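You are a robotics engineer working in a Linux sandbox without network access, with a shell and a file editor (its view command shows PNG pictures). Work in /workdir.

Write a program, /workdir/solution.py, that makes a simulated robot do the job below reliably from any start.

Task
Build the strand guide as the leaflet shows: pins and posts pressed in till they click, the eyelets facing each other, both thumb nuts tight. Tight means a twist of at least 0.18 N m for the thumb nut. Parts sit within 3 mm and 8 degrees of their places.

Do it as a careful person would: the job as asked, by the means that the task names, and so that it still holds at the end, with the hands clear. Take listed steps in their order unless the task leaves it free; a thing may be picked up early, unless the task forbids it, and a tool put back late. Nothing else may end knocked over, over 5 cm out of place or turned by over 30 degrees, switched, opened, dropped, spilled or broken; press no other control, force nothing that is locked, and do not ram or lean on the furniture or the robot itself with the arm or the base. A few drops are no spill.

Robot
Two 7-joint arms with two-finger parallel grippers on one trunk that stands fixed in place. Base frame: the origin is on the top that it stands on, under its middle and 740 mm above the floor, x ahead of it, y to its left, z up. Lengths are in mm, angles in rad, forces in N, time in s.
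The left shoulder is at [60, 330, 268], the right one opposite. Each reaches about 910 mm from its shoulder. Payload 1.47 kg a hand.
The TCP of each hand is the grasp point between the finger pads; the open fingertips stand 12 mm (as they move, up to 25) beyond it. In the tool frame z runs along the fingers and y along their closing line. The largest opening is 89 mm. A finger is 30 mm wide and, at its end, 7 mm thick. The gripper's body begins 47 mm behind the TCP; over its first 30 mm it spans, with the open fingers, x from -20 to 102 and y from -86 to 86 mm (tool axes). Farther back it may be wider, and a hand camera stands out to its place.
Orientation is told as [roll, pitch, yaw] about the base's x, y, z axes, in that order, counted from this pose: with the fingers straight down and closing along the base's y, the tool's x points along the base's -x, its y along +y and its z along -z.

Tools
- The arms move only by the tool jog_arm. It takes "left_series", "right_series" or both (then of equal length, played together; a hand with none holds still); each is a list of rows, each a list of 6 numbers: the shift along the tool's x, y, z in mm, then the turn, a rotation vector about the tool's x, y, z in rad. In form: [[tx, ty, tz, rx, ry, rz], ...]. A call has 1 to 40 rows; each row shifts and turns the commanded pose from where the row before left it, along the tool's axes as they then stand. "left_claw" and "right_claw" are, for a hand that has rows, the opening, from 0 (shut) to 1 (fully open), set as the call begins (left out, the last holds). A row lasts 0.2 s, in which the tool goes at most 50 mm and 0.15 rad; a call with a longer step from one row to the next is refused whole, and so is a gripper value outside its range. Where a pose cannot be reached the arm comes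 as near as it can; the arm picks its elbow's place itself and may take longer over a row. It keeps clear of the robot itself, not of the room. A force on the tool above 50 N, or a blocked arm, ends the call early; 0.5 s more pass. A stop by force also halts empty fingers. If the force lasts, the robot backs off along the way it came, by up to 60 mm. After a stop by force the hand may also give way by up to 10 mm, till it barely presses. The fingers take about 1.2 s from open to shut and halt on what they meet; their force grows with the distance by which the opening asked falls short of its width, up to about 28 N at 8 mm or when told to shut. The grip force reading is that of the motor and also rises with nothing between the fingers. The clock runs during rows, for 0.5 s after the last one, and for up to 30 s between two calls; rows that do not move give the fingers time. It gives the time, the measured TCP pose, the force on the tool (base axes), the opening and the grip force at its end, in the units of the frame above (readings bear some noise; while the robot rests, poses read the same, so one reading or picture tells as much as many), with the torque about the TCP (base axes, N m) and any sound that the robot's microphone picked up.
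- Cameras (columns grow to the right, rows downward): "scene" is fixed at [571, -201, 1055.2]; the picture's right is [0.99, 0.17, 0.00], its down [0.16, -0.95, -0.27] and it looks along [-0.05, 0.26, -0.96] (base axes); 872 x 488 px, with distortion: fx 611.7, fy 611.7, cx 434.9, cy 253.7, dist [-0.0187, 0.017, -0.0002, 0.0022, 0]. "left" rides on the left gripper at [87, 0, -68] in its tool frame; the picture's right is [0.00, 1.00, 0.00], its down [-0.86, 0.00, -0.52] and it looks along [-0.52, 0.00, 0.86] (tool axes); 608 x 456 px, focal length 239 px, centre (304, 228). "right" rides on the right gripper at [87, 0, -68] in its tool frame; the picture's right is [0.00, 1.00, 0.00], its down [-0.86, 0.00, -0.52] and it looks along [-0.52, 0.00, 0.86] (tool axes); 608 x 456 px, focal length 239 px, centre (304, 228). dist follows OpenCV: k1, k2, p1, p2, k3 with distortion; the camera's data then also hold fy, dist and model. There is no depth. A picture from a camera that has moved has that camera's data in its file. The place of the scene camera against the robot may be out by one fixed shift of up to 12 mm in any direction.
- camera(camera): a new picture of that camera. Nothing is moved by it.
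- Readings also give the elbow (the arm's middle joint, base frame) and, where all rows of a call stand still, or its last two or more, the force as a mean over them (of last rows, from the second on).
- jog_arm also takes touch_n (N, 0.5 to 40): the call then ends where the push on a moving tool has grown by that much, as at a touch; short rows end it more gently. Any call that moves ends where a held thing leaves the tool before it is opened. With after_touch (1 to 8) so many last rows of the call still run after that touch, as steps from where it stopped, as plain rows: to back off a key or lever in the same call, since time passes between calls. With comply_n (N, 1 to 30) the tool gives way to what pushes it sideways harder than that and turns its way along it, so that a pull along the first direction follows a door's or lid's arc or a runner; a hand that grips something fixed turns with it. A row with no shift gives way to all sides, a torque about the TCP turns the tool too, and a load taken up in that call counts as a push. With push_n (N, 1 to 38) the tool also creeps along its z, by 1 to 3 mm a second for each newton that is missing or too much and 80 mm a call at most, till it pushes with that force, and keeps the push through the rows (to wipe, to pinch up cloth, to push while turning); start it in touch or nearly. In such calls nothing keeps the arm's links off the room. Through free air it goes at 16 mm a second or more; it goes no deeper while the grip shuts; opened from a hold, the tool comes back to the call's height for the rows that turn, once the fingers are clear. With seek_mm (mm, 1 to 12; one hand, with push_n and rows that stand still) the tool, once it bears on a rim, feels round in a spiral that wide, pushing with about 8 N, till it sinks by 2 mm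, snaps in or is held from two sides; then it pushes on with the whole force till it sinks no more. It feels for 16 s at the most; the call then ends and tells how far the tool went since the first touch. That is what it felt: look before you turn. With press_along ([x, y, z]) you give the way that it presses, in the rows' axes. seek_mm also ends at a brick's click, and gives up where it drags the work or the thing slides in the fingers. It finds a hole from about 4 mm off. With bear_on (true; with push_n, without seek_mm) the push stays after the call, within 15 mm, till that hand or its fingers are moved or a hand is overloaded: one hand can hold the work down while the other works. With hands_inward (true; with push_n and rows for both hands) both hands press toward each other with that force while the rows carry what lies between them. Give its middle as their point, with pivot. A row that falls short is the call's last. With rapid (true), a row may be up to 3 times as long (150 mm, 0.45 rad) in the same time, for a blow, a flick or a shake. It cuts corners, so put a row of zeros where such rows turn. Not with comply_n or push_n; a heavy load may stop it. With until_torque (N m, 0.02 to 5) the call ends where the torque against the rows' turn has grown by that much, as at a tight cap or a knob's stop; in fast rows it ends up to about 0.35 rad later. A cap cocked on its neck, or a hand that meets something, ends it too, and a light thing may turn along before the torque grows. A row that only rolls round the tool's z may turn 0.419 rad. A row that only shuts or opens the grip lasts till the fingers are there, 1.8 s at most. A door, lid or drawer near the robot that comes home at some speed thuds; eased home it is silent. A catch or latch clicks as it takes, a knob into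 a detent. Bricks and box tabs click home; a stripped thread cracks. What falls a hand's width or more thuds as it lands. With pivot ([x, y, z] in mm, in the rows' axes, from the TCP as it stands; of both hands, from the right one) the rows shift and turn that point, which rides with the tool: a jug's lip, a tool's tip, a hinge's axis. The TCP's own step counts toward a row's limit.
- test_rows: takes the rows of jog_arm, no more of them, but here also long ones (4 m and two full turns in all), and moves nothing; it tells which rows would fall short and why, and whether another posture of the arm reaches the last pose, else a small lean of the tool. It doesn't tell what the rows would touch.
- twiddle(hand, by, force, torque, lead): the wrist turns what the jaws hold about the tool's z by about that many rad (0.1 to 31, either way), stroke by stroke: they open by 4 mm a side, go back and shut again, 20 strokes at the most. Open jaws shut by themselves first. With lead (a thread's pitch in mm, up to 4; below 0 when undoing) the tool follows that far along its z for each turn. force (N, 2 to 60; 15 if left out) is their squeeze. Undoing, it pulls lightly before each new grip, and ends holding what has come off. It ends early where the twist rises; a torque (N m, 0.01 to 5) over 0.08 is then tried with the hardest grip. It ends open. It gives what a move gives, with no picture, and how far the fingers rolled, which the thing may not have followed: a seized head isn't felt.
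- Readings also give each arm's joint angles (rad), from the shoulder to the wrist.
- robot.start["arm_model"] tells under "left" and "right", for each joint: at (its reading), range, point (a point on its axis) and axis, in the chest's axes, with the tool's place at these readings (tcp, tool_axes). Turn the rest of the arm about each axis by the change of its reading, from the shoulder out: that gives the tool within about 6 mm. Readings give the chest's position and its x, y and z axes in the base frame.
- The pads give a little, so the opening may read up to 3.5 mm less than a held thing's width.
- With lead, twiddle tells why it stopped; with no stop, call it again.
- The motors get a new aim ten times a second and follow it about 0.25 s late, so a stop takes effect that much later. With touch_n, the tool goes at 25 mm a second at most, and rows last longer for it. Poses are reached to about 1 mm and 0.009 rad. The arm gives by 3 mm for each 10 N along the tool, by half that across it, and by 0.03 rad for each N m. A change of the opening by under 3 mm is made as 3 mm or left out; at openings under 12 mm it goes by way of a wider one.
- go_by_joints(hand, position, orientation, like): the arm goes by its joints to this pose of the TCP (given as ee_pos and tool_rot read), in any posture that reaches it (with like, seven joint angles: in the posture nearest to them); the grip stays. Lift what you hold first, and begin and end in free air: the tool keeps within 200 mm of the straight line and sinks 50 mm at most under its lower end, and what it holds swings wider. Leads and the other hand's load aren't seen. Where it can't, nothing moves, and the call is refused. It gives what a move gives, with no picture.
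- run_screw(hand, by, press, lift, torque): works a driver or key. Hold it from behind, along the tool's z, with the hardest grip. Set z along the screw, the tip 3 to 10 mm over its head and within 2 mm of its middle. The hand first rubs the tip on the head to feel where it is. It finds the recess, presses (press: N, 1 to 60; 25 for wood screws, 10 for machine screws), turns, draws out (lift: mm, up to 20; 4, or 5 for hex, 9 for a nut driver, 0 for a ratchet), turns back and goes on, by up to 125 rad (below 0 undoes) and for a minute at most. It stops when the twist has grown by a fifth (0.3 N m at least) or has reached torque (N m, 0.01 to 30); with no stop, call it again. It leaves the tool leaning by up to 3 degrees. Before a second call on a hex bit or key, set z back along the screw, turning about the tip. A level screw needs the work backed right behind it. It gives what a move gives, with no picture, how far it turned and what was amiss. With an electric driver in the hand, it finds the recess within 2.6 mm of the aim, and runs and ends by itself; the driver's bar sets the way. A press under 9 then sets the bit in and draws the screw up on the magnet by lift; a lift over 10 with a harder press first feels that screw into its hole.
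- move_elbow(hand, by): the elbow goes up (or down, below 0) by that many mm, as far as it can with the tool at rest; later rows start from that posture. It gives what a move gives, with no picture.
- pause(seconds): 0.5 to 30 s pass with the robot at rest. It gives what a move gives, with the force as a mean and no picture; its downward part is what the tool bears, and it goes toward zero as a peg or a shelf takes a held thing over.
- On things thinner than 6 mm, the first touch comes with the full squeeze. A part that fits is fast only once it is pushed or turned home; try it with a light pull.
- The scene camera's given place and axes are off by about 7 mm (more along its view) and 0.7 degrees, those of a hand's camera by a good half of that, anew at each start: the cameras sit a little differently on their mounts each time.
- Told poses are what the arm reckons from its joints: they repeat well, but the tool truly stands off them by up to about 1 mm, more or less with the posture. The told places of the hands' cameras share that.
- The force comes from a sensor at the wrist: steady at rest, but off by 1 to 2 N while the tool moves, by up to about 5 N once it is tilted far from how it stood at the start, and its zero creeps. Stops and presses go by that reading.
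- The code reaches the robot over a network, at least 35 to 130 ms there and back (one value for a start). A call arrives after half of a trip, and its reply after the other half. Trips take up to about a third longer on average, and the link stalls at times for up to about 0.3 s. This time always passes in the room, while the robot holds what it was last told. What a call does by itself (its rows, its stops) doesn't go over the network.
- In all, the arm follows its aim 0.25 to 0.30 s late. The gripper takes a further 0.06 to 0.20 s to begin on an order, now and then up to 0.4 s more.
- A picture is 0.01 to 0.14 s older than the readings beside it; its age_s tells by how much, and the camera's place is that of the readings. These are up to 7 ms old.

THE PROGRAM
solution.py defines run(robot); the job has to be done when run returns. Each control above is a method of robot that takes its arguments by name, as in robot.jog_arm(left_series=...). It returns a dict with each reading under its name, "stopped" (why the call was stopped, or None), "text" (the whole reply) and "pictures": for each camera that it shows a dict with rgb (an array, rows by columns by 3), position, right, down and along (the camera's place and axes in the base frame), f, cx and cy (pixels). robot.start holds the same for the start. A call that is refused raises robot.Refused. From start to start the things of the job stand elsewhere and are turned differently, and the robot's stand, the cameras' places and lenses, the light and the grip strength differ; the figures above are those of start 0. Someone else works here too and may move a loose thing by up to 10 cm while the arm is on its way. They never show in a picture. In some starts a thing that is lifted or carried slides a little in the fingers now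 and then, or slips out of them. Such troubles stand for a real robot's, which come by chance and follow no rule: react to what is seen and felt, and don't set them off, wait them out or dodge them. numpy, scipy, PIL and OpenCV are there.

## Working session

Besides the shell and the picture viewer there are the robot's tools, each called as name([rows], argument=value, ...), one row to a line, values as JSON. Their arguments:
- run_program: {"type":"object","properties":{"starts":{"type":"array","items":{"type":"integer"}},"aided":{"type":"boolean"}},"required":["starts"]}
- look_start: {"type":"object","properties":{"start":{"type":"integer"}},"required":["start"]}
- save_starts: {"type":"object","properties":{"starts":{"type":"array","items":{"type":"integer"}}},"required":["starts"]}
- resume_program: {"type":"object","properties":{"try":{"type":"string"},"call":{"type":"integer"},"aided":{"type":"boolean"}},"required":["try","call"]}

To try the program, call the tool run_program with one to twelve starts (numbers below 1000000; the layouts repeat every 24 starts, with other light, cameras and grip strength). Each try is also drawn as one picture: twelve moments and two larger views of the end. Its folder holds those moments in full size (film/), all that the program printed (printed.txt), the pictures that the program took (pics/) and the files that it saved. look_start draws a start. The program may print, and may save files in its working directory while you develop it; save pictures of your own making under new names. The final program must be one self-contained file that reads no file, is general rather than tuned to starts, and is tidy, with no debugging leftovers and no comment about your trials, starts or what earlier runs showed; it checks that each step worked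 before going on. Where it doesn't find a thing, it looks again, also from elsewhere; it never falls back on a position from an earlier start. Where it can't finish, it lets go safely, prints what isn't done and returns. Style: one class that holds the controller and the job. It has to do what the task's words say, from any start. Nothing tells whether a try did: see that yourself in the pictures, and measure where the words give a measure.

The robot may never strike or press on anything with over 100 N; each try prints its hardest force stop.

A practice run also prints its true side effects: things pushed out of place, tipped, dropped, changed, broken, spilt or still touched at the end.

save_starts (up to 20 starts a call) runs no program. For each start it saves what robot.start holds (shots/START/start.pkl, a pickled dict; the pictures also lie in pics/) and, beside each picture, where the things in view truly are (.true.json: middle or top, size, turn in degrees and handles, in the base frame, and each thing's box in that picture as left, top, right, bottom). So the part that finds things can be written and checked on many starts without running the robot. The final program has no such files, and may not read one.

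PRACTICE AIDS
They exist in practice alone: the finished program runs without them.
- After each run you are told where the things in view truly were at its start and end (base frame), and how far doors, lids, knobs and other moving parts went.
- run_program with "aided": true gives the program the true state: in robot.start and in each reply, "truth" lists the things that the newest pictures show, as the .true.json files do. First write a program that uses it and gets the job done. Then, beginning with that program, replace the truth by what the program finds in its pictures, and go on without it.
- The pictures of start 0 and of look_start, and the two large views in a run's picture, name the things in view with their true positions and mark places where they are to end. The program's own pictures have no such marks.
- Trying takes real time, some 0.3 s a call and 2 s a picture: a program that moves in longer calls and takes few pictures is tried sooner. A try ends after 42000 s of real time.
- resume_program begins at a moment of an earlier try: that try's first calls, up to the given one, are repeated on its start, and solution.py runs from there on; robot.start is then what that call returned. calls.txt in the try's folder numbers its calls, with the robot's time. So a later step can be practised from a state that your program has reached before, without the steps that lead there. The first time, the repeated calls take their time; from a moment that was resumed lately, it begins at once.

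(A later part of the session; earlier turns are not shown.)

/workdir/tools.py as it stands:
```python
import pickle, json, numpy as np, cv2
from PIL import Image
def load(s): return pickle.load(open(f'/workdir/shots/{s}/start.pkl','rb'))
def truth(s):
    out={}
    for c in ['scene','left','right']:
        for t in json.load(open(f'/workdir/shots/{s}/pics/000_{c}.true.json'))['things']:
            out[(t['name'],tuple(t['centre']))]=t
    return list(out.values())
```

View /workdir/tmp/m0.png

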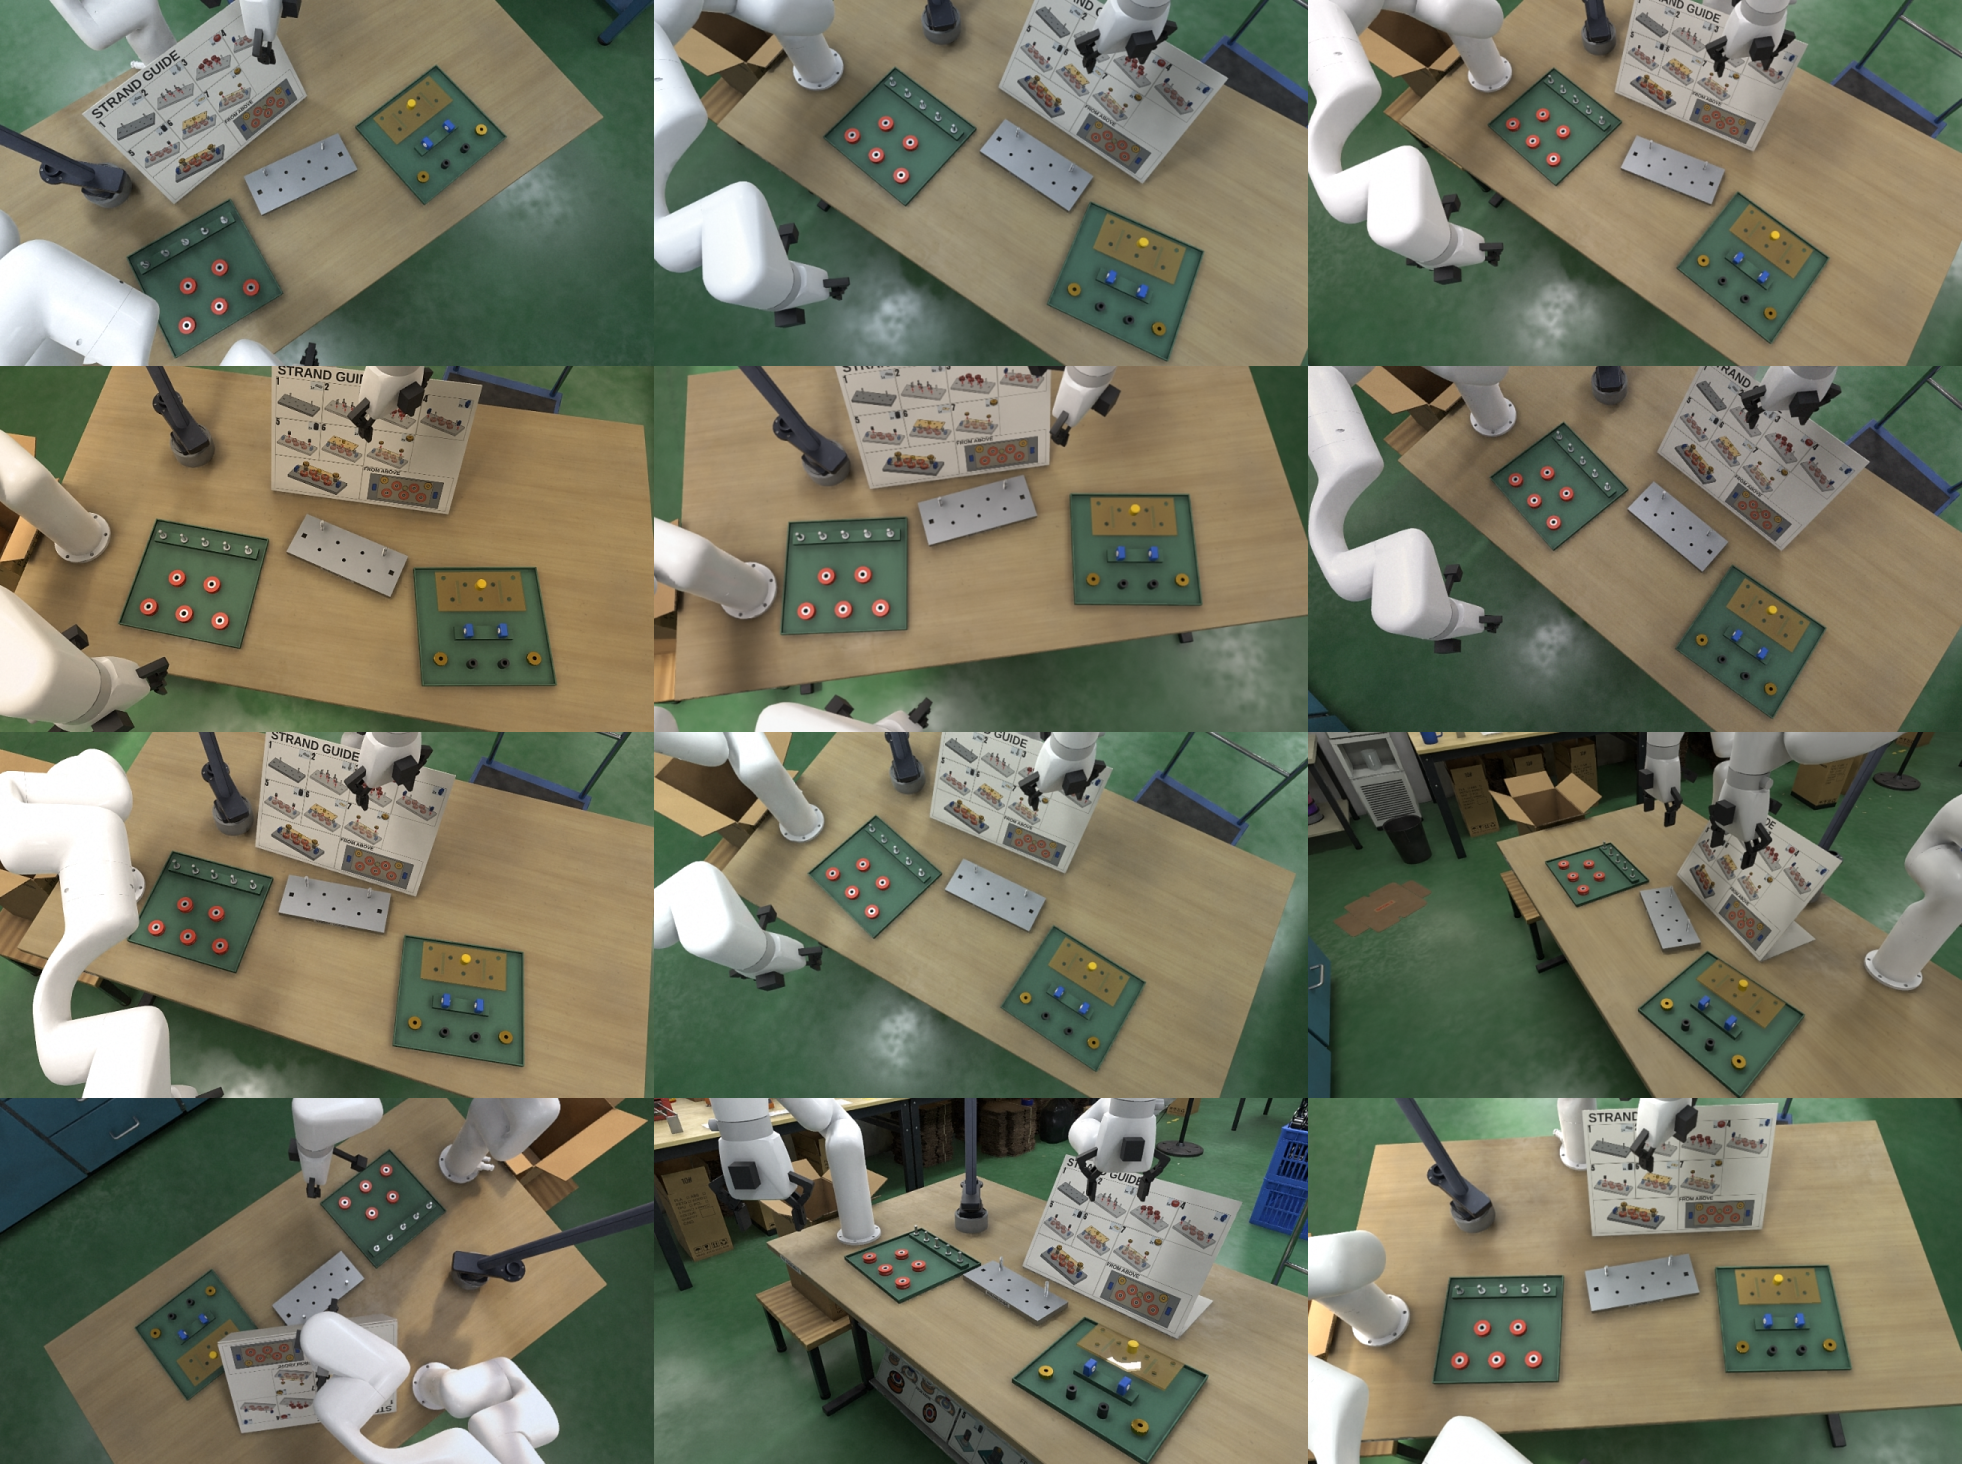

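View /workdir/tmp/m1.png

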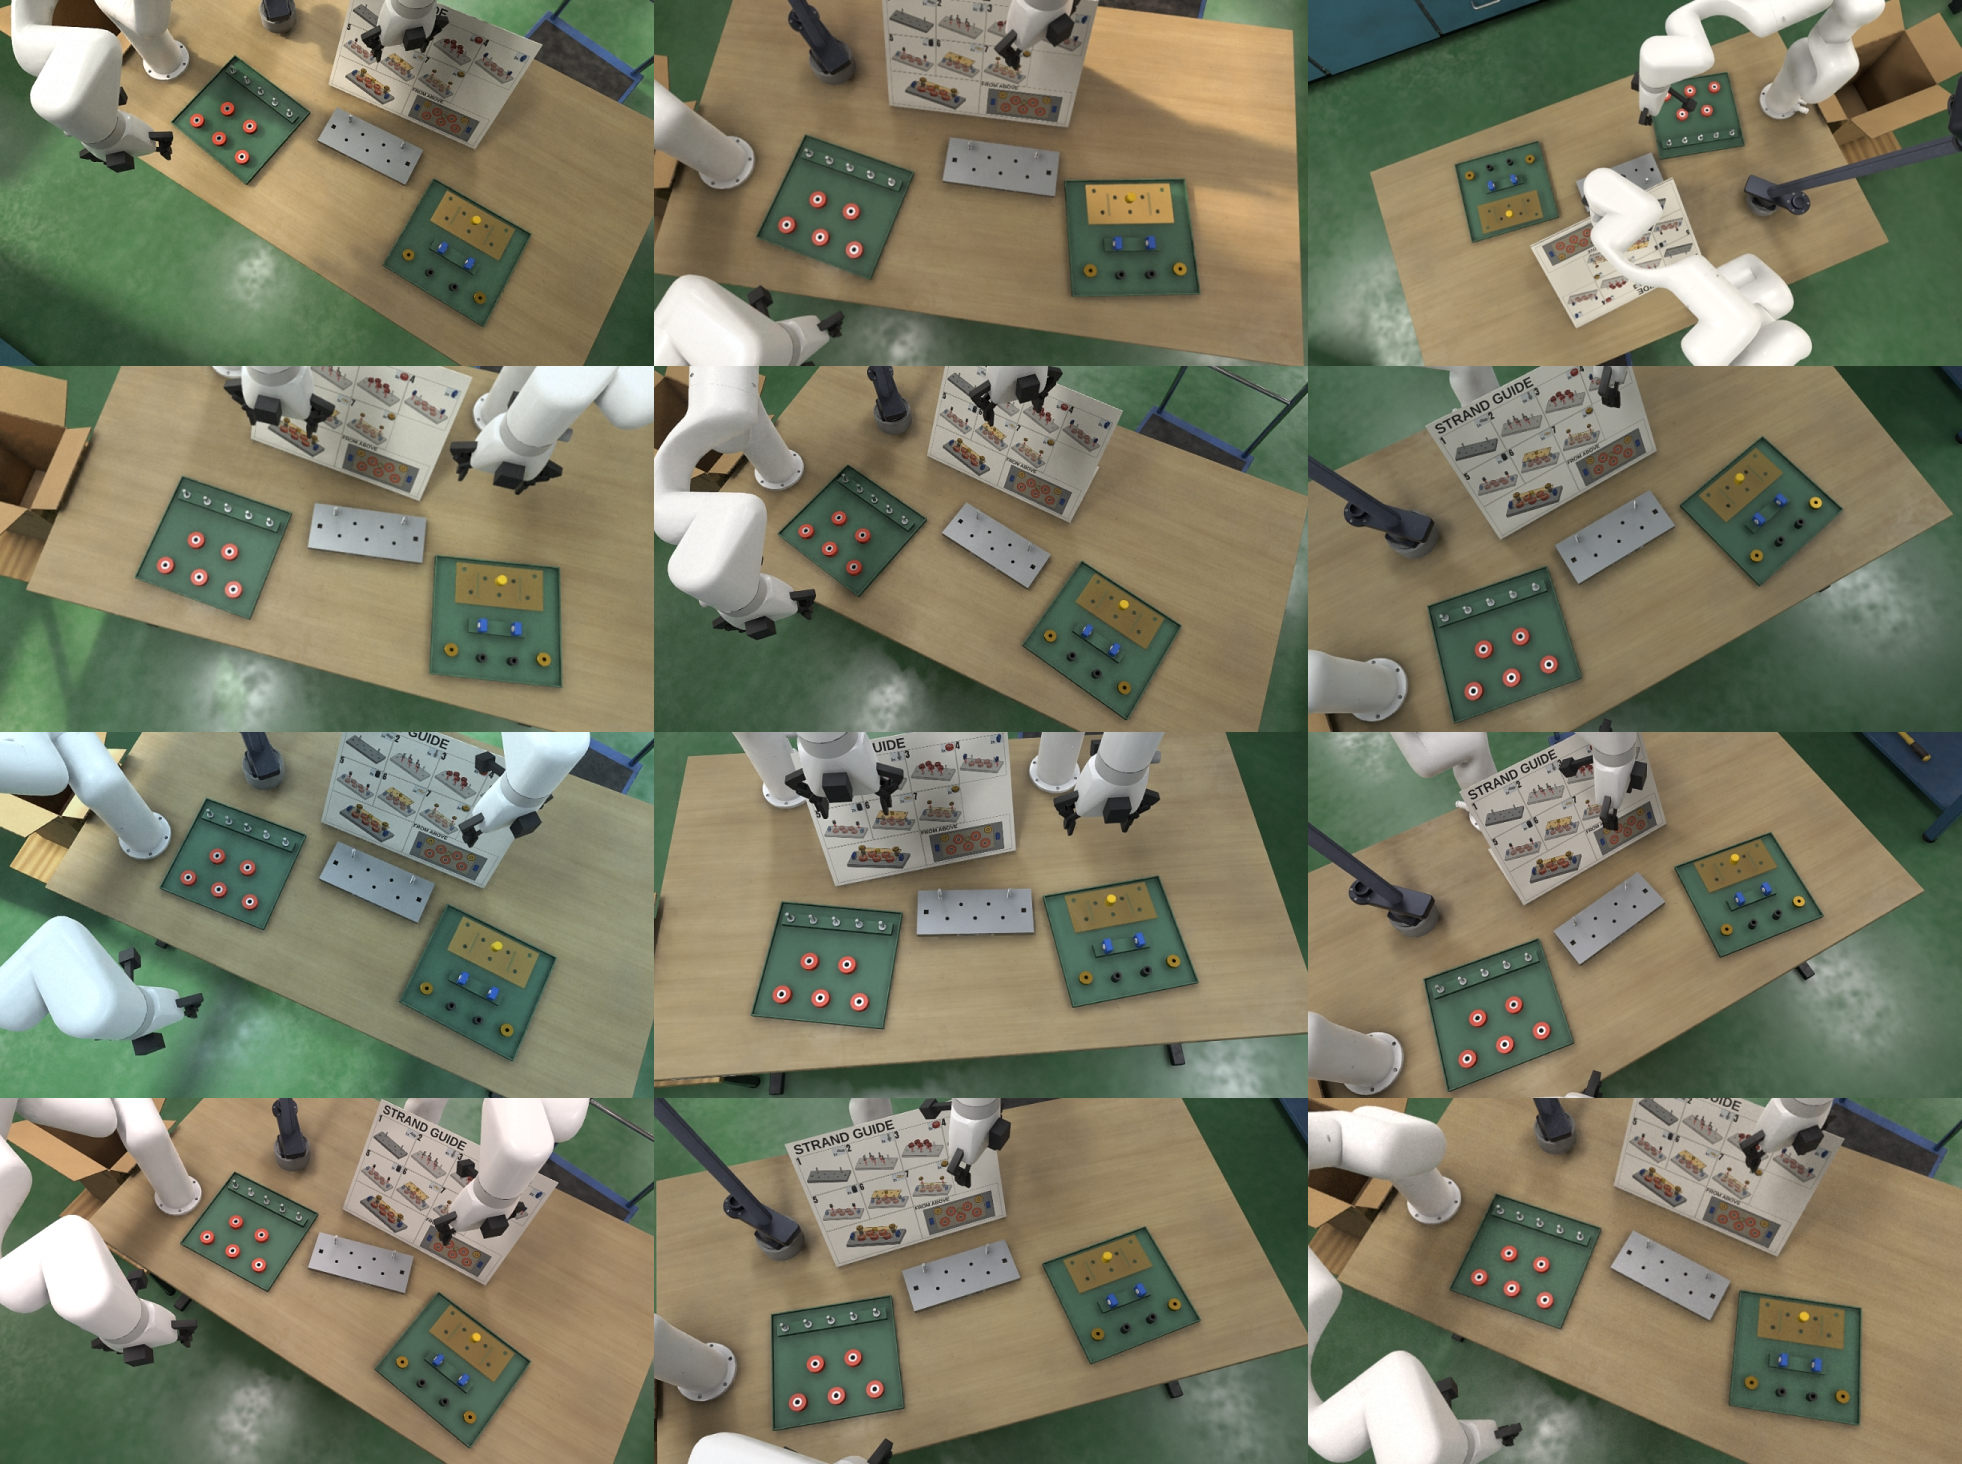

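```bash
cd /workdir; python3 -c "
from tools import *
for s in range(28):
    d=load(s); T=truth(s)
    print(s,d['left_ee_pos'],d['left_tool_rot'],d['right_ee_pos'],d['right_tool_rot'],d['pictures']['scene']['position'],d['pictures']['scene']['f'], d['arm_model']['left']['point'][0], d['chest position'])
    o=''
    for n in ['strand guide base','roller guard','axle pin','eyelet post','thumb nut','grooved roller','spacer sleeve']:
        L=[t for t in T if t['name']==n]
        if L: o+=' %s %d %s y%d;'%(n.split()[-1],len(L),np.mean([t['centre'] for t in L],0).round().astype(int).tolist(),L[0]['yaw'])
    print('    ',o,set(t['name'] for t in T)-set(['strand guide base','roller guard','axle pin','eyelet post','thumb nut','grooved roller','spacer sleeve']))
print(set((t['name'],tuple(t['size']),tuple(t['foot_top_z'])) for s in range(28) for t in truth(s)))
"; python3 -c "import numpy,scipy,cv2,PIL;print(numpy.__version__,scipy.__version__,cv2.__version__,PIL.__version__)"; python3 -c "import matplotlib"
```

```text
0 [382.2, 260.4, 342.5] [0.0, 0.0, -0.002] [549.8, -329.8, 216.2] [0.0, -0.002, 0.0] [ 571.  -201.  1055.2] 611.7 [60.0, 330.0, 0.0] [-0.0, 0.2, 268.0]
      base 1 [444, 113, 29] y36; guard 1 [685, 321, 33] y49; pin 5 [218, -97, 25] y41; post 1 [729, 237, 22] y49; nut 1 [731, 155, 12] y49; roller 5 [307, -198, 11] y41; sleeve 2 [801, 221, 15] y49; set()
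1 [374.0, 272.3, 326.4] [0.003, 0.0, -0.001] [665.3, -330.1, 216.4] [0.0, 0.0, 0.0] [ 807.1  -59.2 1055.9] 637.6 [60.0, 330.0, 0.0] [0.1, 0.0, 268.0]
      base 1 [427, 151, 29] y43; guard 1 [668, 325, 33] y53; pin 5 [228, -85, 25] y39; post 1 [717, 245, 22] y53; nut 1 [726, 164, 12] y53; roller 5 [313, -190, 11] y39; sleeve 2 [790, 234, 15] y53; set()
2 [377.6, 267.5, 312.2] [0.002, -0.002, 0.0] [664.4, -330.1, 216.2] [-0.003, 0.002, 0.002] [ 879.9  -41.7 1030.6] 567.0 [60.0, 330.0, 0.0] [-0.0, -0.2, 268.0]
      base 1 [455, 130, 29] y57; guard 1 [683, 324, 33] y40; pin 5 [208, -94, 25] y38; post 1 [713, 235, 22] y40; nut 1 [703, 154, 12] y40; roller 5 [291, -199, 11] y38; sleeve 2 [782, 208, 15] y40; set()
3 [373.2, 273.0, 304.3] [0.003, 0.0, -0.003] [549.7, -330.4, 304.5] [0.002, -0.002, 0.0] [ 775.9 -126.9 1027.9] 658.6 [60.0, 330.0, 0.0] [0.0, 0.1, 268.0]
      base 1 [451, 139, 29] y30; guard 1 [687, 318, 33] y55; pin 5 [246, -106, 25] y44; post 1 [738, 238, 22] y55; nut 1 [749, 158, 12] y55; roller 5 [339, -203, 11] y44; sleeve 2 [812, 230, 15] y55; set()
4 [444.0, 298.3, 249.7] [0.002, 0.002, 0.002] [549.8, -330.2, 249.8] [0.0, -0.002, -0.002] [ 621.1 -198.4 1062.7] 658.6 [60.0, 330.0, 0.0] [0.0, 0.0, 268.1]
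      base 1 [348, 120, 29] y53; guard 1 [635, 314, 33] y37; pin 5 [154, -106, 25] y40; post 1 [660, 223, 22] y37; nut 1 [645, 143, 12] y37; roller 5 [240, -210, 11] y40; sleeve 2 [726, 192, 15] y37; set()
5 [353.4, 299.1, 351.6] [0.0, 0.0, 0.0] [665.5, -329.9, 179.4] [-0.001, -0.002, 0.0] [ 788.6  -23.9 1046.9] 563.6 [60.0, 330.0, 0.0] [-0.2, 0.1, 268.0]
      base 1 [432, 139, 29] y43; guard 1 [679, 327, 33] y49; pin 5 [232, -89, 25] y36; post 1 [722, 242, 22] y49; nut 1 [724, 161, 12] y49; roller 5 [312, -198, 11] y36; sleeve 2 [794, 226, 15] y49; set()
6 [315.3, 233.1, 321.4] [-0.002, 0.0, 0.0] [665.2, -330.2, 216.4] [0.0, 0.0, 0.0] [ 808.2 -140.7 1056.8] 658.6 [60.0, 330.0, 0.0] [-0.2, -0.1, 268.1]
      base 1 [343, 117, 29] y51; guard 1 [614, 296, 33] y54; pin 5 [146, -110, 25] y46; post 1 [664, 216, 22] y54; nut 1 [673, 135, 12] y54; roller 5 [243, -203, 11] y46; sleeve 2 [738, 205, 15] y54; set()
7 [368.8, 279.3, 309.8] [0.0, 0.0, 0.0] [549.8, -330.1, 216.1] [0.0, -0.002, 0.0] [ 820.6  -18.1 1021.9] 539.4 [60.0, 330.0, 0.0] [0.3, 0.1, 268.1]
      base 1 [430, 141, 29] y46; guard 1 [695, 305, 33] y40; pin 5 [234, -85, 25] y31; post 1 [724, 215, 22] y40; nut 1 [714, 134, 12] y40; roller 5 [303, -201, 11] y31; sleeve 2 [794, 188, 15] y40; set()
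8 [390.1, 30.8, 288.9] [0.0, 0.0, -0.002] [400.1, -232.8, 267.2] [0.0, 0.0, -0.002] [927.5 514.5 710.7] 488.7 [60.0, 330.0, 0.0] [0.0, -0.0, 267.9]
      base 1 [433, -115, 29] y72; guard 1 [448, 193, 33] y103; pin 5 [423, -426, 25] y89; post 1 [542, 179, 22] y103; nut 1 [609, 133, 12] y103; roller 5 [558, -429, 11] y89; sleeve 2 [596, 228, 15] y103; set()
9 [365.3, 285.3, 352.0] [0.0, -0.002, 0.002] [450.5, -106.9, 272.1] [0.0, 0.0, -0.002] [ 360.6  308.4 1185.7] 564.8 [60.0, 330.0, 0.0] [0.1, -0.1, 268.0]
      base 1 [416, 125, 29] y48; guard 1 [675, 336, 33] y48; pin 5 [205, -99, 25] y48; post 1 [717, 251, 22] y48; nut 1 [717, 169, 12] y48; roller 5 [306, -188, 11] y48; sleeve 2 [788, 233, 15] y48; set()
10 [425.9, 295.2, 284.9] [0.0, -0.002, 0.002] [549.8, -330.7, 285.1] [-0.002, -0.002, 0.0] [1277.2   27.5  631.4] 616.7 [60.0, 330.0, 0.0] [0.1, 0.1, 268.1]
      base 1 [359, 108, 29] y42; guard 1 [596, 321, 33] y48; pin 5 [161, -90, 25] y41; post 1 [639, 236, 22] y48; nut 1 [639, 154, 12] y48; roller 5 [250, -191, 11] y41; sleeve 2 [710, 218, 15] y48; set()
11 [388.4, 252.4, 320.4] [0.0, -0.002, 0.0] [665.2, -329.9, 216.4] [-0.002, -0.002, 0.0] [ 766.5 -261.  1031.4] 658.6 [60.0, 330.0, 0.0] [-0.1, -0.1, 268.0]
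      base 1 [443, 132, 29] y52; guard 1 [686, 328, 33] y43; pin 5 [221, -96, 25] y43; post 1 [720, 239, 22] y43; nut 1 [713, 158, 12] y43; roller 5 [313, -195, 11] y43; sleeve 2 [790, 216, 15] y43; set()
12 [319.1, 227.0, 256.5] [0.0, 0.0, 0.0] [434.2, -329.8, 256.7] [0.0, -0.002, 0.002] [ 767.7  -24.2 1044.5] 572.5 [60.0, 330.0, 0.0] [-0.1, -0.1, 268.0]
      base 1 [432, 155, 29] y49; guard 1 [688, 344, 33] y46; pin 5 [224, -91, 25] y38; post 1 [726, 258, 22] y46; nut 1 [723, 176, 12] y46; roller 5 [307, -197, 11] y38; sleeve 2 [796, 237, 15] y46; set()
13 [375.0, 270.5, 313.3] [0.0, 0.0, -0.002] [549.6, -330.2, 216.0] [0.002, -0.002, -0.002] [ 682.   -89.7 1068.8] 658.6 [60.0, 330.0, 0.0] [-0.1, 0.1, 267.8]
      base 1 [446, 162, 29] y45; guard 1 [682, 331, 33] y54; pin 5 [247, -111, 25] y33; post 1 [733, 251, 22] y54; nut 1 [742, 170, 12] y54; roller 5 [321, -223, 11] y33; sleeve 2 [806, 241, 15] y54; set()
14 [370.9, 275.8, 320.3] [-0.003, -0.004, 0.007] [389.7, -38.6, 286.0] [0.0, 0.0, 0.0] [ 225.2  458.1 1490.3] 658.6 [60.0, 330.0, 0.0] [0.1, -0.1, 267.8]
      base 1 [422, 122, 29] y45; guard 1 [689, 337, 33] y39; pin 5 [247, -105, 25] y33; post 1 [721, 244, 22] y42; nut 1 [708, 164, 12] y40; roller 5 [320, -219, 11] y33; sleeve 2 [787, 218, 15] y40; set()
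15 [375.5, 269.5, 293.0] [-0.002, 0.0, -0.002] [381.7, -87.0, 329.4] [0.0, 0.0, 0.0] [ 790.3   85.9 1055.1] 658.6 [60.0, 330.0, 0.0] [0.2, 0.2, 268.1]
      base 1 [429, 94, 29] y97; guard 1 [478, 392, 33] y99; pin 5 [455, -220, 25] y85; post 1 [570, 371, 22] y99; nut 1 [634, 320, 12] y99; roller 5 [589, -231, 11] y85; sleeve 2 [629, 416, 15] y99; set()
16 [338.7, 196.9, 341.1] [0.0, -0.002, 0.002] [549.5, -328.9, 216.1] [0.003, 0.0, 0.0] [ 863.4  -66.9 1018.6] 607.3 [60.0, 330.0, 0.0] [0.1, -0.1, 268.0]
      base 1 [456, 134, 29] y36; guard 1 [708, 342, 33] y34; pin 5 [243, -115, 25] y34; post 1 [729, 249, 22] y34; nut 1 [710, 170, 12] y34; roller 5 [318, -227, 11] y34; sleeve 2 [794, 215, 15] y34; set()
17 [406.1, 294.7, 335.7] [0.0, 0.0, 0.002] [549.7, -330.3, 216.3] [0.0, -0.002, -0.002] [ 591.6 -224.2 1046.6] 656.8 [60.0, 330.0, 0.0] [0.1, 0.1, 268.2]
      base 1 [435, 125, 29] y49; guard 1 [676, 323, 33] y58; pin 5 [226, -95, 25] y36; post 1 [731, 246, 22] y58; nut 1 [746, 166, 12] y58; roller 5 [305, -205, 11] y36; sleeve 2 [805, 241, 15] y58; set()
18 [433.8, 330.6, 267.9] [0.0, 0.002, 0.0] [549.7, -329.9, 268.9] [0.0, -0.002, 0.0] [ 689.2  -81.  1074.2] 642.9 [60.0, 330.0, 0.0] [0.1, 0.2, 268.0]
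      base 1 [376, 150, 29] y44; guard 1 [625, 327, 33] y41; pin 5 [142, -89, 25] y47; post 1 [656, 238, 22] y41; nut 1 [647, 157, 12] y41; roller 5 [241, -181, 11] y47; sleeve 2 [725, 212, 15] y41; set()
19 [395.1, 320.7, 272.7] [0.002, -0.002, -0.002] [382.7, -83.5, 346.4] [0.0, 0.0, -0.003] [ 876.3   74.1 1005. ] 658.6 [60.0, 330.0, 0.0] [-0.0, 0.1, 268.0]
      base 1 [433, 105, 29] y87; guard 1 [446, 399, 33] y97; pin 5 [441, -194, 25] y80; post 1 [537, 375, 22] y97; nut 1 [599, 322, 12] y97; roller 5 [574, -216, 11] y80; sleeve 2 [598, 418, 15] y97; set()
20 [428.8, 263.3, 242.1] [0.0, 0.0, 0.0] [550.7, -330.7, 242.1] [0.0, -0.004, -0.002] [ 617.8 -305.8 1006.9] 619.9 [60.0, 330.0, 0.0] [-0.1, -0.0, 267.9]
      base 1 [444, 119, 29] y54; guard 1 [700, 329, 33] y38; pin 5 [218, -89, 25] y37; post 1 [726, 238, 22] y38; nut 1 [712, 158, 12] y38; roller 5 [299, -197, 11] y37; sleeve 2 [794, 208, 15] y38; set()
21 [453.7, 281.2, 270.6] [0.0, 0.0, 0.0] [549.6, -330.8, 270.3] [0.0, 0.0, 0.0] [ 788.9  -75.5 1036.9] 586.9 [60.0, 330.0, 0.0] [-0.2, 0.1, 267.9]
      base 1 [366, 107, 29] y62; guard 1 [625, 311, 33] y37; pin 5 [143, -97, 25] y48; post 1 [650, 219, 22] y37; nut 1 [635, 139, 12] y37; roller 5 [243, -187, 11] y48; sleeve 2 [717, 188, 15] y37; set()
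22 [393.9, 243.6, 299.3] [0.0, 0.0, 0.002] [549.6, -330.2, 298.4] [0.0, -0.001, -0.002] [ 685.8 -237.9 1031.4] 658.6 [60.0, 330.0, 0.0] [0.1, -0.2, 268.0]
      base 1 [413, 137, 29] y49; guard 1 [689, 330, 33] y52; pin 5 [227, -103, 25] y40; post 1 [736, 248, 22] y52; nut 1 [742, 167, 12] y52; roller 5 [315, -206, 11] y40; sleeve 2 [809, 235, 15] y52; set()
23 [391.5, 322.7, 305.9] [0.0, 0.0, 0.0] [665.0, -330.2, 215.9] [0.0, 0.0, 0.0] [ 756.1 -101.6 1067.1] 658.6 [60.0, 330.0, 0.0] [0.0, -0.2, 268.1]
      base 1 [445, 119, 29] y39; guard 1 [654, 337, 33] y60; pin 5 [221, -114, 25] y49; post 1 [712, 262, 22] y60; nut 1 [729, 182, 12] y60; roller 5 [323, -203, 11] y49; sleeve 2 [786, 260, 15] y60; set()
24 [434.5, 311.3, 287.6] [-0.002, -0.002, 0.004] [433.9, -330.9, 286.5] [0.002, 0.0, -0.003] [1189.6  421.2  648.7] 469.7 [60.0, 330.0, 0.0] [0.1, -0.0, 267.8]
      base 1 [444, 113, 29] y36; guard 1 [685, 321, 33] y49; pin 5 [218, -97, 25] y41; post 1 [729, 237, 22] y49; nut 1 [731, 155, 12] y49; roller 5 [307, -198, 11] y41; sleeve 2 [801, 221, 15] y49; set()
25 [390.9, 249.6, 331.9] [-0.002, 0.0, 0.002] [549.5, -330.0, 215.9] [0.0, -0.002, 0.0] [ 680.5 -214.4 1029. ] 658.6 [60.0, 330.0, 0.0] [0.1, 0.2, 268.0]
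      base 1 [427, 151, 29] y43; guard 1 [668, 325, 33] y53; pin 5 [228, -85, 25] y39; post 1 [717, 245, 22] y53; nut 1 [726, 164, 12] y53; roller 5 [313, -190, 11] y39; sleeve 2 [790, 234, 15] y53; set()
26 [361.7, 288.7, 344.0] [0.002, -0.002, 0.0] [549.4, -329.7, 215.9] [0.0, 0.0, 0.0] [ 672.8 -194.4 1033.6] 658.6 [60.0, 330.0, 0.0] [0.0, -0.0, 268.1]
      base 1 [455, 130, 29] y57; guard 1 [683, 324, 33] y40; pin 5 [208, -94, 25] y38; post 1 [713, 235, 22] y40; nut 1 [703, 154, 12] y40; roller 5 [291, -199, 11] y38; sleeve 2 [782, 208, 15] y40; set()
27 [415.2, 335.9, 286.1] [0.002, 0.002, 0.0] [433.9, -329.7, 286.1] [0.0, 0.0, 0.0] [ 737.9  -46.1 1046.9] 566.2 [60.0, 330.0, 0.0] [0.0, 0.0, 268.0]
      base 1 [451, 139, 29] y30; guard 1 [687, 318, 33] y55; pin 5 [246, -106, 25] y44; post 1 [738, 238, 22] y55; nut 1 [749, 158, 12] y55; roller 5 [339, -203, 11] y44; sleeve 2 [812, 230, 15] y55; set()
{('spacer sleeve', (18.0, 18.0, 22.0), (4.0, 26.0)), ('eyelet post', (14.0, 26.0, 34.0), (5.0, 39.0)), ('thumb nut', (27.0, 27.0, 16.0), (4.0, 20.0)), ('axle pin', (16.0, 16.0, 40.0), (5.0, 45.0)), ('roller guard', (184.0, 88.0, 25.0), (20.0, 45.0)), ('grooved roller', (36.0, 36.0, 14.0), (4.0, 18.0)), ('strand guide base', (250.0, 104.0, 58.0), (0.0, 58.0))}
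2.3.5 1.16.1 4.12.0 12.3.0Traceback (most recent call last):
  File "<string>", line 1, in <module>
    import matplotlib
ModuleNotFoundError: No module named 'matplotlib'
```

```bash
cd /workdir; python3 -c "
from tools import *
a=load(22)['pictures']['scene']['rgb'][10:240,160:480]
b=load(11)['pictures']['scene']['rgb'][0:200,360:630]
a=cv2.resize(a,None,fx=4,fy=4,interpolation=cv2.INTER_CUBIC)
Image.fromarray(a).save('tmp/a.png')
"
```

```text
(no output)
```

View /workdir/tmp/a.png

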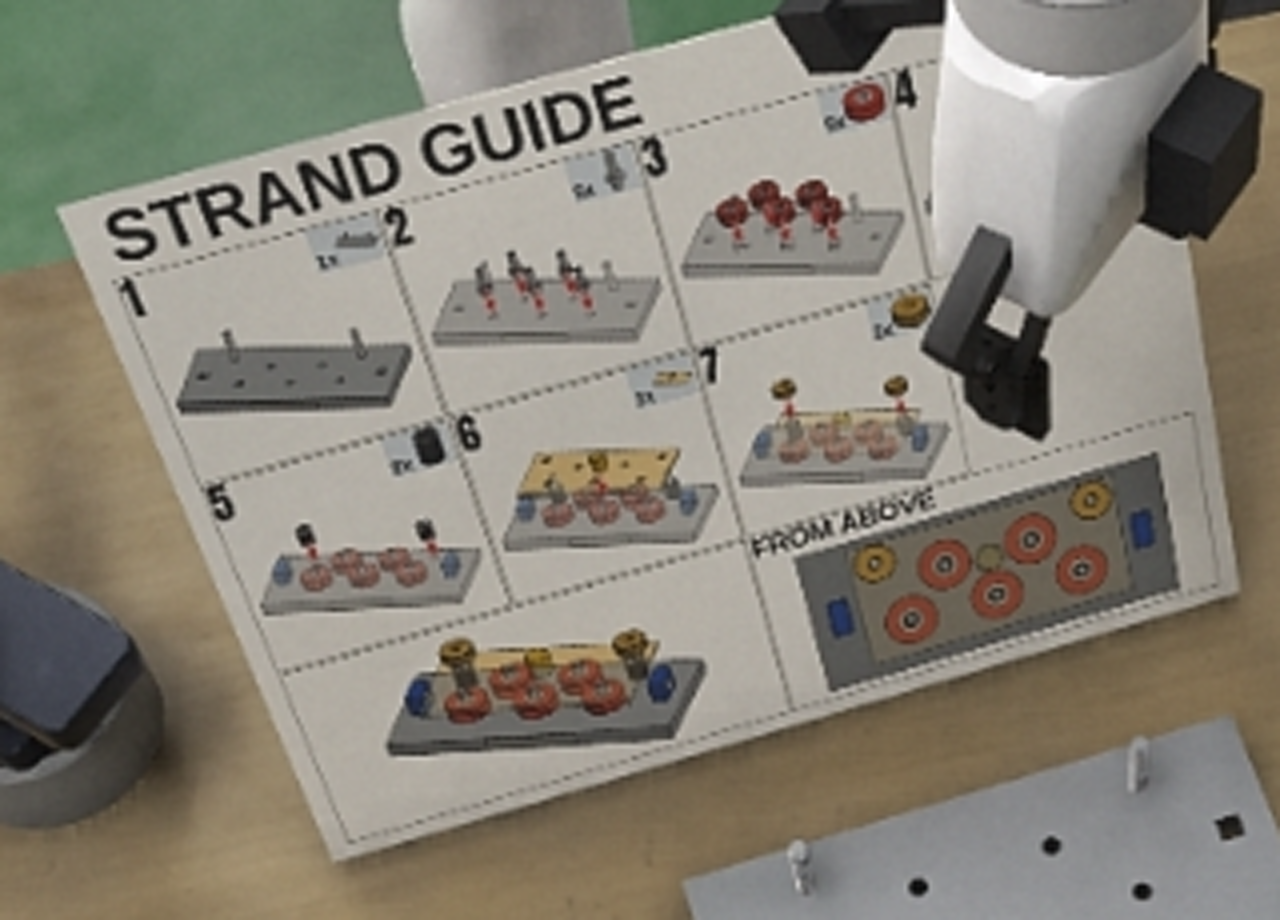

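```bash
cd /workdir; cat >> tools.py <<'EOF'
def ray(p,uv):
    uv=np.array(uv,float).reshape(-1,1,2)
    K=np.array([[p['f'],0,p['cx']],[0,p.get('fy',p['f']),p['cy']],[0,0,1]])
    n=cv2.undistortPoints(uv,K,np.array(p.get('dist',np.zeros(5)),float)).reshape(-1,2)
    return n[:,:1]*np.array(p['right'])+n[:,1:]*np.array(p['down'])+np.array(p['along'])
def onz(p,uv,z):
    r=ray(p,uv); o=np.array(p['position'])
    return o+r*((z-o[2])/r[:,2:3])
EOF
python3 -c "
from tools import *
p=load(0)['pictures']['scene']
print(onz(p,[(232,271),(409,128)],5))
for z in (150,200,250): print(onz(p,[(110,150)],z))
for s in range(24):
    T=truth(s)
    g=[t for t in T if t['name']=='roller guard'][0]; b=[t for t in T if t['name']=='strand guide base'][0]
    sl=[t for t in T if t['name']=='spacer sleeve']; n=[t for t in T if t['name']=='thumb nut'][0]
    m=np.mean([t['centre'] for t in sl],0)[:2]; a=np.radians(n['yaw']); e=np.array([np.cos(a),np.sin(a)])
    n1=np.array(n['centre'][:2]); n2=n1-2*e*((n1-m)@e)
    L=np.array([60,330]);R=np.array([60,-330])
    pins=[np.linalg.norm(np.array(t['centre'][:2])-R).round() for t in T if t['name']=='axle pin']
    print(s,'L: nut',np.linalg.norm(n1-L).round(),np.linalg.norm(n2-L).round(),'sl',[float(np.linalg.norm(np.array(t['centre'][:2])-L).round()) for t in sl],'base L',np.linalg.norm(np.array(b['centre'][:2])-L).round(),'R',np.linalg.norm(np.array(b['centre'][:2])-R).round(),'pins R',min(pins),max(pins), 'rollers',min(np.linalg.norm(np.array(t['centre'][:2])-R).round() for t in T if t['name']=='grooved roller'))
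"
cat > solution.py <<'EOF'
import numpy as np, pickle
from scipy.spatial.transform import Rotation as Rot
R0=np.diag([-1.,1.,-1.])
def ori(yaw,tilt=0.):
    return Rot.from_euler('z',yaw).as_matrix()@Rot.from_euler('y',-tilt).as_matrix()@R0
class J:
    def __init__(s,robot): s.r=robot; s.st=robot.start
    def pose(s,h): return np.array(s.st[h+'_ee_pos']),Rot.from_euler('xyz',s.st[h+'_tool_rot']).as_matrix()@R0
    def move(s,h,p,R,**kw):
        p0,Ra=s.pose(h); p=np.array(p,float)
        w=Rot.from_matrix(Ra.T@R).as_rotvec()
        n=int(max(1,np.ceil(np.linalg.norm(p-p0)/40),np.ceil(np.linalg.norm(w)/0.14)))
        rows=[]
        for i in range(n):
            Ri=Ra@Rot.from_rotvec(w*i/n).as_matrix()
            rows.append([*(Ri.T@(p-p0)/n),*(w/n)])
        rows+=[[0]*6]
        r=s.r.jog_arm(**{h+'_series':np.array(rows).tolist()},**kw); s.st=r
        q,Q=s.pose(h)
        print(h,p,'err',(q-p).round(1),np.round(Rot.from_matrix(Q.T@R).magnitude(),3),r['stopped'],r[h+'_joint angles'],r['time_s'],list(r['pictures']))
        return r
def run(robot):
    j=J(robot); d=np.radians
    r=j.move('right',[480,-150,230],ori(d(60)))
    print(r['text'])
    j.move('left',[480,380,350],ori(d(0)))
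    r=robot.camera(camera='scene'); print(r['text'], r.keys())
    j.move('right',[400,50,200],ori(d(135),d(10)))
    robot.camera(camera='right')
    j.move('right',[330,60,190],ori(d(135),d(15)))
    robot.camera(camera='right')
    j.move('right',[420,160,190],ori(d(135),d(15)))
    robot.camera(camera='right')
    j.move('right',[444,113,110],ori(d(126),d(-10)))
    robot.camera(camera='right')
    j.move('right',[444,113,150],ori(d(36),d(-10)))
    robot.camera(camera='right')
    j.move('right',[293,-31,120],ori(d(41)))
    j.move('right',[293,-31,75],ori(d(41)))
    robot.camera(camera='right')
    j.move('right',[387,-168,100],ori(d(41)))
    j.move('right',[387,-168,50],ori(d(41)))
    robot.camera(camera='right')
    j.move('right',[400,-250,200],ori(d(41)))
    j.move('left',[685,321,200],ori(d(0)))
    j.move('left',[685,321,100],ori(d(0)))
    robot.camera(camera='left')
    j.move('left',[729,237,80],ori(d(0)))
    robot.camera(camera='left')
    j.move('left',[729,237,80],ori(d(49)))
    robot.camera(camera='left')
    j.move('left',[800,221,80],ori(d(0),d(20)))
    robot.camera(camera='left')
    j.move('left',[857,300,80],ori(d(0),d(25)))
    robot.camera(camera='left')
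    j.move('left',[731,155,60],ori(d(0)))
    robot.camera(camera='left')
EOF
```

```text
[[171.24121856  -5.27765481   5.        ]
 [430.03704228 322.75697681   5.        ]]
[[-22.66205534 129.67803069 150.        ]]
[[ 10.12970644 111.4125628  200.        ]]
[[ 42.92146823  93.14709491 250.        ]]
0 L: nut 693.0 797.0 sl [732.0, 767.0] base L 441.0 R 586.0 pins R 186.0 379.0 rollers 213.0
1 L: nut 686.0 780.0 sl [721.0, 753.0] base L 408.0 R 605.0 pins R 203.0 394.0 rollers 220.0
2 L: nut 667.0 790.0 sl [712.0, 753.0] base L 443.0 R 606.0 pins R 187.0 374.0 rollers 195.0
3 L: nut 710.0 798.0 sl [744.0, 774.0] base L 435.0 R 611.0 pins R 193.0 391.0 rollers 247.0
4 L: nut 614.0 739.0 sl [660.0, 702.0] base L 356.0 R 534.0 pins R 161.0 335.0 rollers 145.0
5 L: nut 685.0 789.0 sl [724.0, 759.0] base L 418.0 R 599.0 pins R 203.0 392.0 rollers 214.0
6 L: nut 643.0 725.0 sl [676.0, 703.0] base L 354.0 R 529.0 pins R 149.0 331.0 rollers 157.0
7 L: nut 683.0 804.0 sl [727.0, 768.0] base L 415.0 R 599.0 pins R 213.0 394.0 rollers 200.0
8 L: nut 583.0 506.0 sl [560.0, 534.0] base L 581.0 R 431.0 pins R 365.0 411.0 rollers 458.0
9 L: nut 676.0 785.0 sl [717.0, 754.0] base L 411.0 R 578.0 pins R 175.0 372.0 rollers 225.0
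10 L: nut 605.0 708.0 sl [643.0, 678.0] base L 372.0 R 530.0 pins R 176.0 353.0 rollers 163.0
11 L: nut 675.0 793.0 sl [719.0, 759.0] base L 431.0 R 600.0 pins R 188.0 383.0 rollers 222.0
12 L: nut 681.0 795.0 sl [723.0, 762.0] base L 411.0 R 611.0 pins R 197.0 387.0 rollers 212.0
13 L: nut 701.0 794.0 sl [736.0, 768.0] base L 421.0 R 625.0 pins R 194.0 385.0 rollers 214.0
14 L: nut 669.0 795.0 sl [714.0, 758.0] base L 418.0 R 579.0 pins R 199.0 389.0 rollers 213.0
15 L: nut 574.0 573.0 sl [577.0, 576.0] base L 438.0 R 562.0 pins R 386.0 454.0 rollers 485.0
16 L: nut 669.0 808.0 sl [719.0, 766.0] base L 442.0 R 610.0 pins R 189.0 380.0 rollers 212.0
17 L: nut 705.0 787.0 sl [737.0, 765.0] base L 427.0 R 590.0 pins R 196.0 383.0 rollers 204.0
18 L: nut 612.0 732.0 sl [656.0, 696.0] base L 364.0 R 575.0 pins R 168.0 348.0 rollers 164.0
19 L: nut 539.0 547.0 sl [544.0, 547.0] base L 436.0 R 573.0 pins R 366.0 461.0 rollers 470.0
20 L: nut 674.0 804.0 sl [722.0, 766.0] base L 438.0 R 591.0 pins R 197.0 384.0 rollers 201.0
21 L: nut 606.0 731.0 sl [651.0, 694.0] base L 379.0 R 533.0 pins R 160.0 342.0 rollers 165.0
22 L: nut 701.0 799.0 sl [739.0, 772.0] base L 402.0 R 585.0 pins R 186.0 380.0 rollers 219.0
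23 L: nut 685.0 765.0 sl [717.0, 743.0] base L 439.0 R 591.0 pins R 170.0 369.0 rollers 238.0
```

run_program(starts=[0])

```text
start 0: the program ran to its end; ended at 38 s after 33 calls; force stops 0; side effects: none; picture: runs/004_start0/film.png
truly, at the start (base frame, mm): strand guide base middle [444.0, 113.0, 29.0], turned 36.0 degrees; grooved roller middle [266.0, -274.0, 11.0], turned 41.0 degrees; grooved roller middle [327.0, -221.0, 11.0], turned 41.0 degrees; grooved roller middle [387.0, -168.0, 11.0], turned 41.0 degrees; grooved roller middle [247.0, -191.0, 11.0], turned 41.0 degrees; grooved roller middle [307.0, -138.0, 11.0], turned 41.0 degrees; spacer sleeve middle [780.0, 197.0, 15.0], turned 49.0 degrees; spacer sleeve middle [822.0, 245.0, 15.0], turned 49.0 degrees; roller guard middle [685.0, 321.0, 33.0], turned 49.0 degrees; axle pin middle [143.0, -163.0, 25.0], turned 41.0 degrees; axle pin middle [180.0, -130.0, 25.0], turned 41.0 degrees; axle pin middle [218.0, -97.0, 25.0], turned 41.0 degrees; axle pin middle [256.0, -64.0, 25.0], turned 41.0 degrees; axle pin middle [293.0, -31.0, 25.0], turned 41.0 degrees; eyelet post middle [729.0, 237.0, 22.0], turned 49.0 degrees; thumb nut middle [731.0, 155.0, 12.0], turned 49.0 degrees
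truly, at the end (base frame, mm): strand guide base middle [444.0, 113.0, 29.0], turned 36.0 degrees; grooved roller middle [266.0, -274.0, 11.0], turned 41.0 degrees; grooved roller middle [327.0, -221.0, 11.0], turned 41.0 degrees; grooved roller middle [387.0, -168.0, 11.0], turned 41.0 degrees; grooved roller middle [247.0, -191.0, 11.0], turned 41.0 degrees; grooved roller middle [307.0, -138.0, 11.0], turned 41.0 degrees; spacer sleeve middle [780.0, 197.0, 15.0], turned 49.0 degrees; spacer sleeve middle [822.0, 245.0, 15.0], turned 49.0 degrees; roller guard middle [685.0, 321.0, 33.0], turned 49.0 degrees; axle pin middle [143.0, -163.0, 25.0], turned 41.0 degrees; axle pin middle [180.0, -130.0, 25.0], turned 41.0 degrees; axle pin middle [218.0, -97.0, 25.0], turned 41.0 degrees; axle pin middle [256.0, -64.0, 25.0], turned 41.0 degrees; axle pin middle [293.0, -31.0, 25.0], turned 41.0 degrees; eyelet post middle [729.0, 237.0, 22.0], turned 49.0 degrees; thumb nut middle [731.0, 155.0, 12.0], turned 49.0 degrees
047]
right_ft_force: [-0.3, 0.2, -0.2]
right_torque: [-0.03, -0.05, 0.01]
right_gripper_width: 88.8
right_finger_force: 0.1
right_joint angles: [-1.091, -0.316, 1.381, 2.073, 0.344, 1.15, 2.231]
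right_elbow: [68.0, -234.0, 550.0]
right joints allow a turn about the tool's z of: [1.222, -5.411]
chest position: [-0.0, 0.2, 268.0]
chest axes: [[1.0, 0.0, 0.0], [0.0, 1.0, 0.0], [0.0, 0.0, 1.0]]
left [480. 380. 350.] err [ 0.1  0.3 -0.1] 0.002 None [0.881, -0.305, -0.848, 1.885, -0.229, 1.466, -3.061] 4.1 []
taken dict_keys(['stopped', 'text', 'taken', 'pictures'])
right [400.  50. 200.] err [-0.7 -0.4 -0.8] 0.006 None [-1.377, -0.328, 2.04, 1.915, 0.511, 1.152, 1.234] 7.0 []
right [330.  60. 190.] err [ 0.5  0.1 -0.3] 0.005 None [-1.175, -0.101, 2.005, 2.119, 0.426, 1.007, 1.388] 8.3 []
right [420. 160. 190.] err [-0.1  0.9 -0.4] 0.007 None [-1.653, -0.67, 2.244, 1.473, 0.791, 1.332, 1.246] 10.0 []
right [444. 113. 110.] err [ 1.  -0.2  0.3] 0.007 None [-1.466, -0.843, 2.115, 1.606, 0.588, 1.131, 1.48] 11.7 []
right [444. 113. 150.] err [-0.7  0.1  0.8] 0.009 None [-1.58, -0.962, 1.957, 1.356, 0.84, 1.553, 2.916] 15.1 []
right [293. -31. 120.] err [ 0.2 -1.2  0. ] 0.004 None [-0.539, -0.771, 1.375, 2.461, 0.888, 1.08, 2.658] 17.2 []
right [293. -31.  75.] err [-0.2  0.6  0.3] 0.004 None [-0.641, -0.745, 1.553, 2.485, 0.977, 0.96, 2.625] 18.4 []
right [ 387. -168.  100.] err [-1.  -0.7  0.4] 0.003 None [-0.916, -0.632, 1.377, 2.539, 0.81, 0.927, 2.281] 20.3 []
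right [ 387. -168.   50.] err [0.5 0.8 0.1] 0.005 None [-1.11, -0.569, 1.649, 2.56, 0.899, 0.752, 2.243] 21.6 []
right [ 400. -250.  200.] err [ 0.  -1.2  0.4] 0.003 None [-0.881, -0.712, 0.967, 2.461, 0.613, 1.206, 2.133] 23.5 []
left [685. 321. 200.] err [0. 0. 0.] 0.002 None [2.525, -0.789, -2.147, 1.316, -0.653, 1.374, -2.784] 25.7 []
left [685. 321. 100.] err [0.7 0.3 0. ] 0.0 None [2.524, -0.887, -2.224, 1.45, -0.733, 1.168, -2.731] 27.1 []
left [729. 237.  80.] err [-0.2  0.2  0.3] 0.0 None [2.805, -1.073, -2.262, 1.127, -0.791, 1.264, -2.662] 28.8 []
left [729. 237.  80.] err [0.2 0.7 0.2] 0.005 None [2.864, -1.018, -2.403, 1.134, -0.654, 1.213, -1.852] 31.1 []
left [800. 221.  80.] err [ 0.  -0.8 -0.1] 0.004 None [2.85, -1.077, -2.367, 1.173, -0.949, 0.867, -2.538] 33.5 []
left [857. 300.  80.] err [ 0.7 -1.4  0.5] 0.004 None [2.833, -1.239, -2.346, 0.89, -0.967, 0.843, -2.738] 35.8 []
left [731. 155.  60.] err [-0.6 -0.1 -0.2] 0.0 None [3.0, -1.161, -2.302, 0.981, -0.794, 1.281, -2.581] 37.7 []
```

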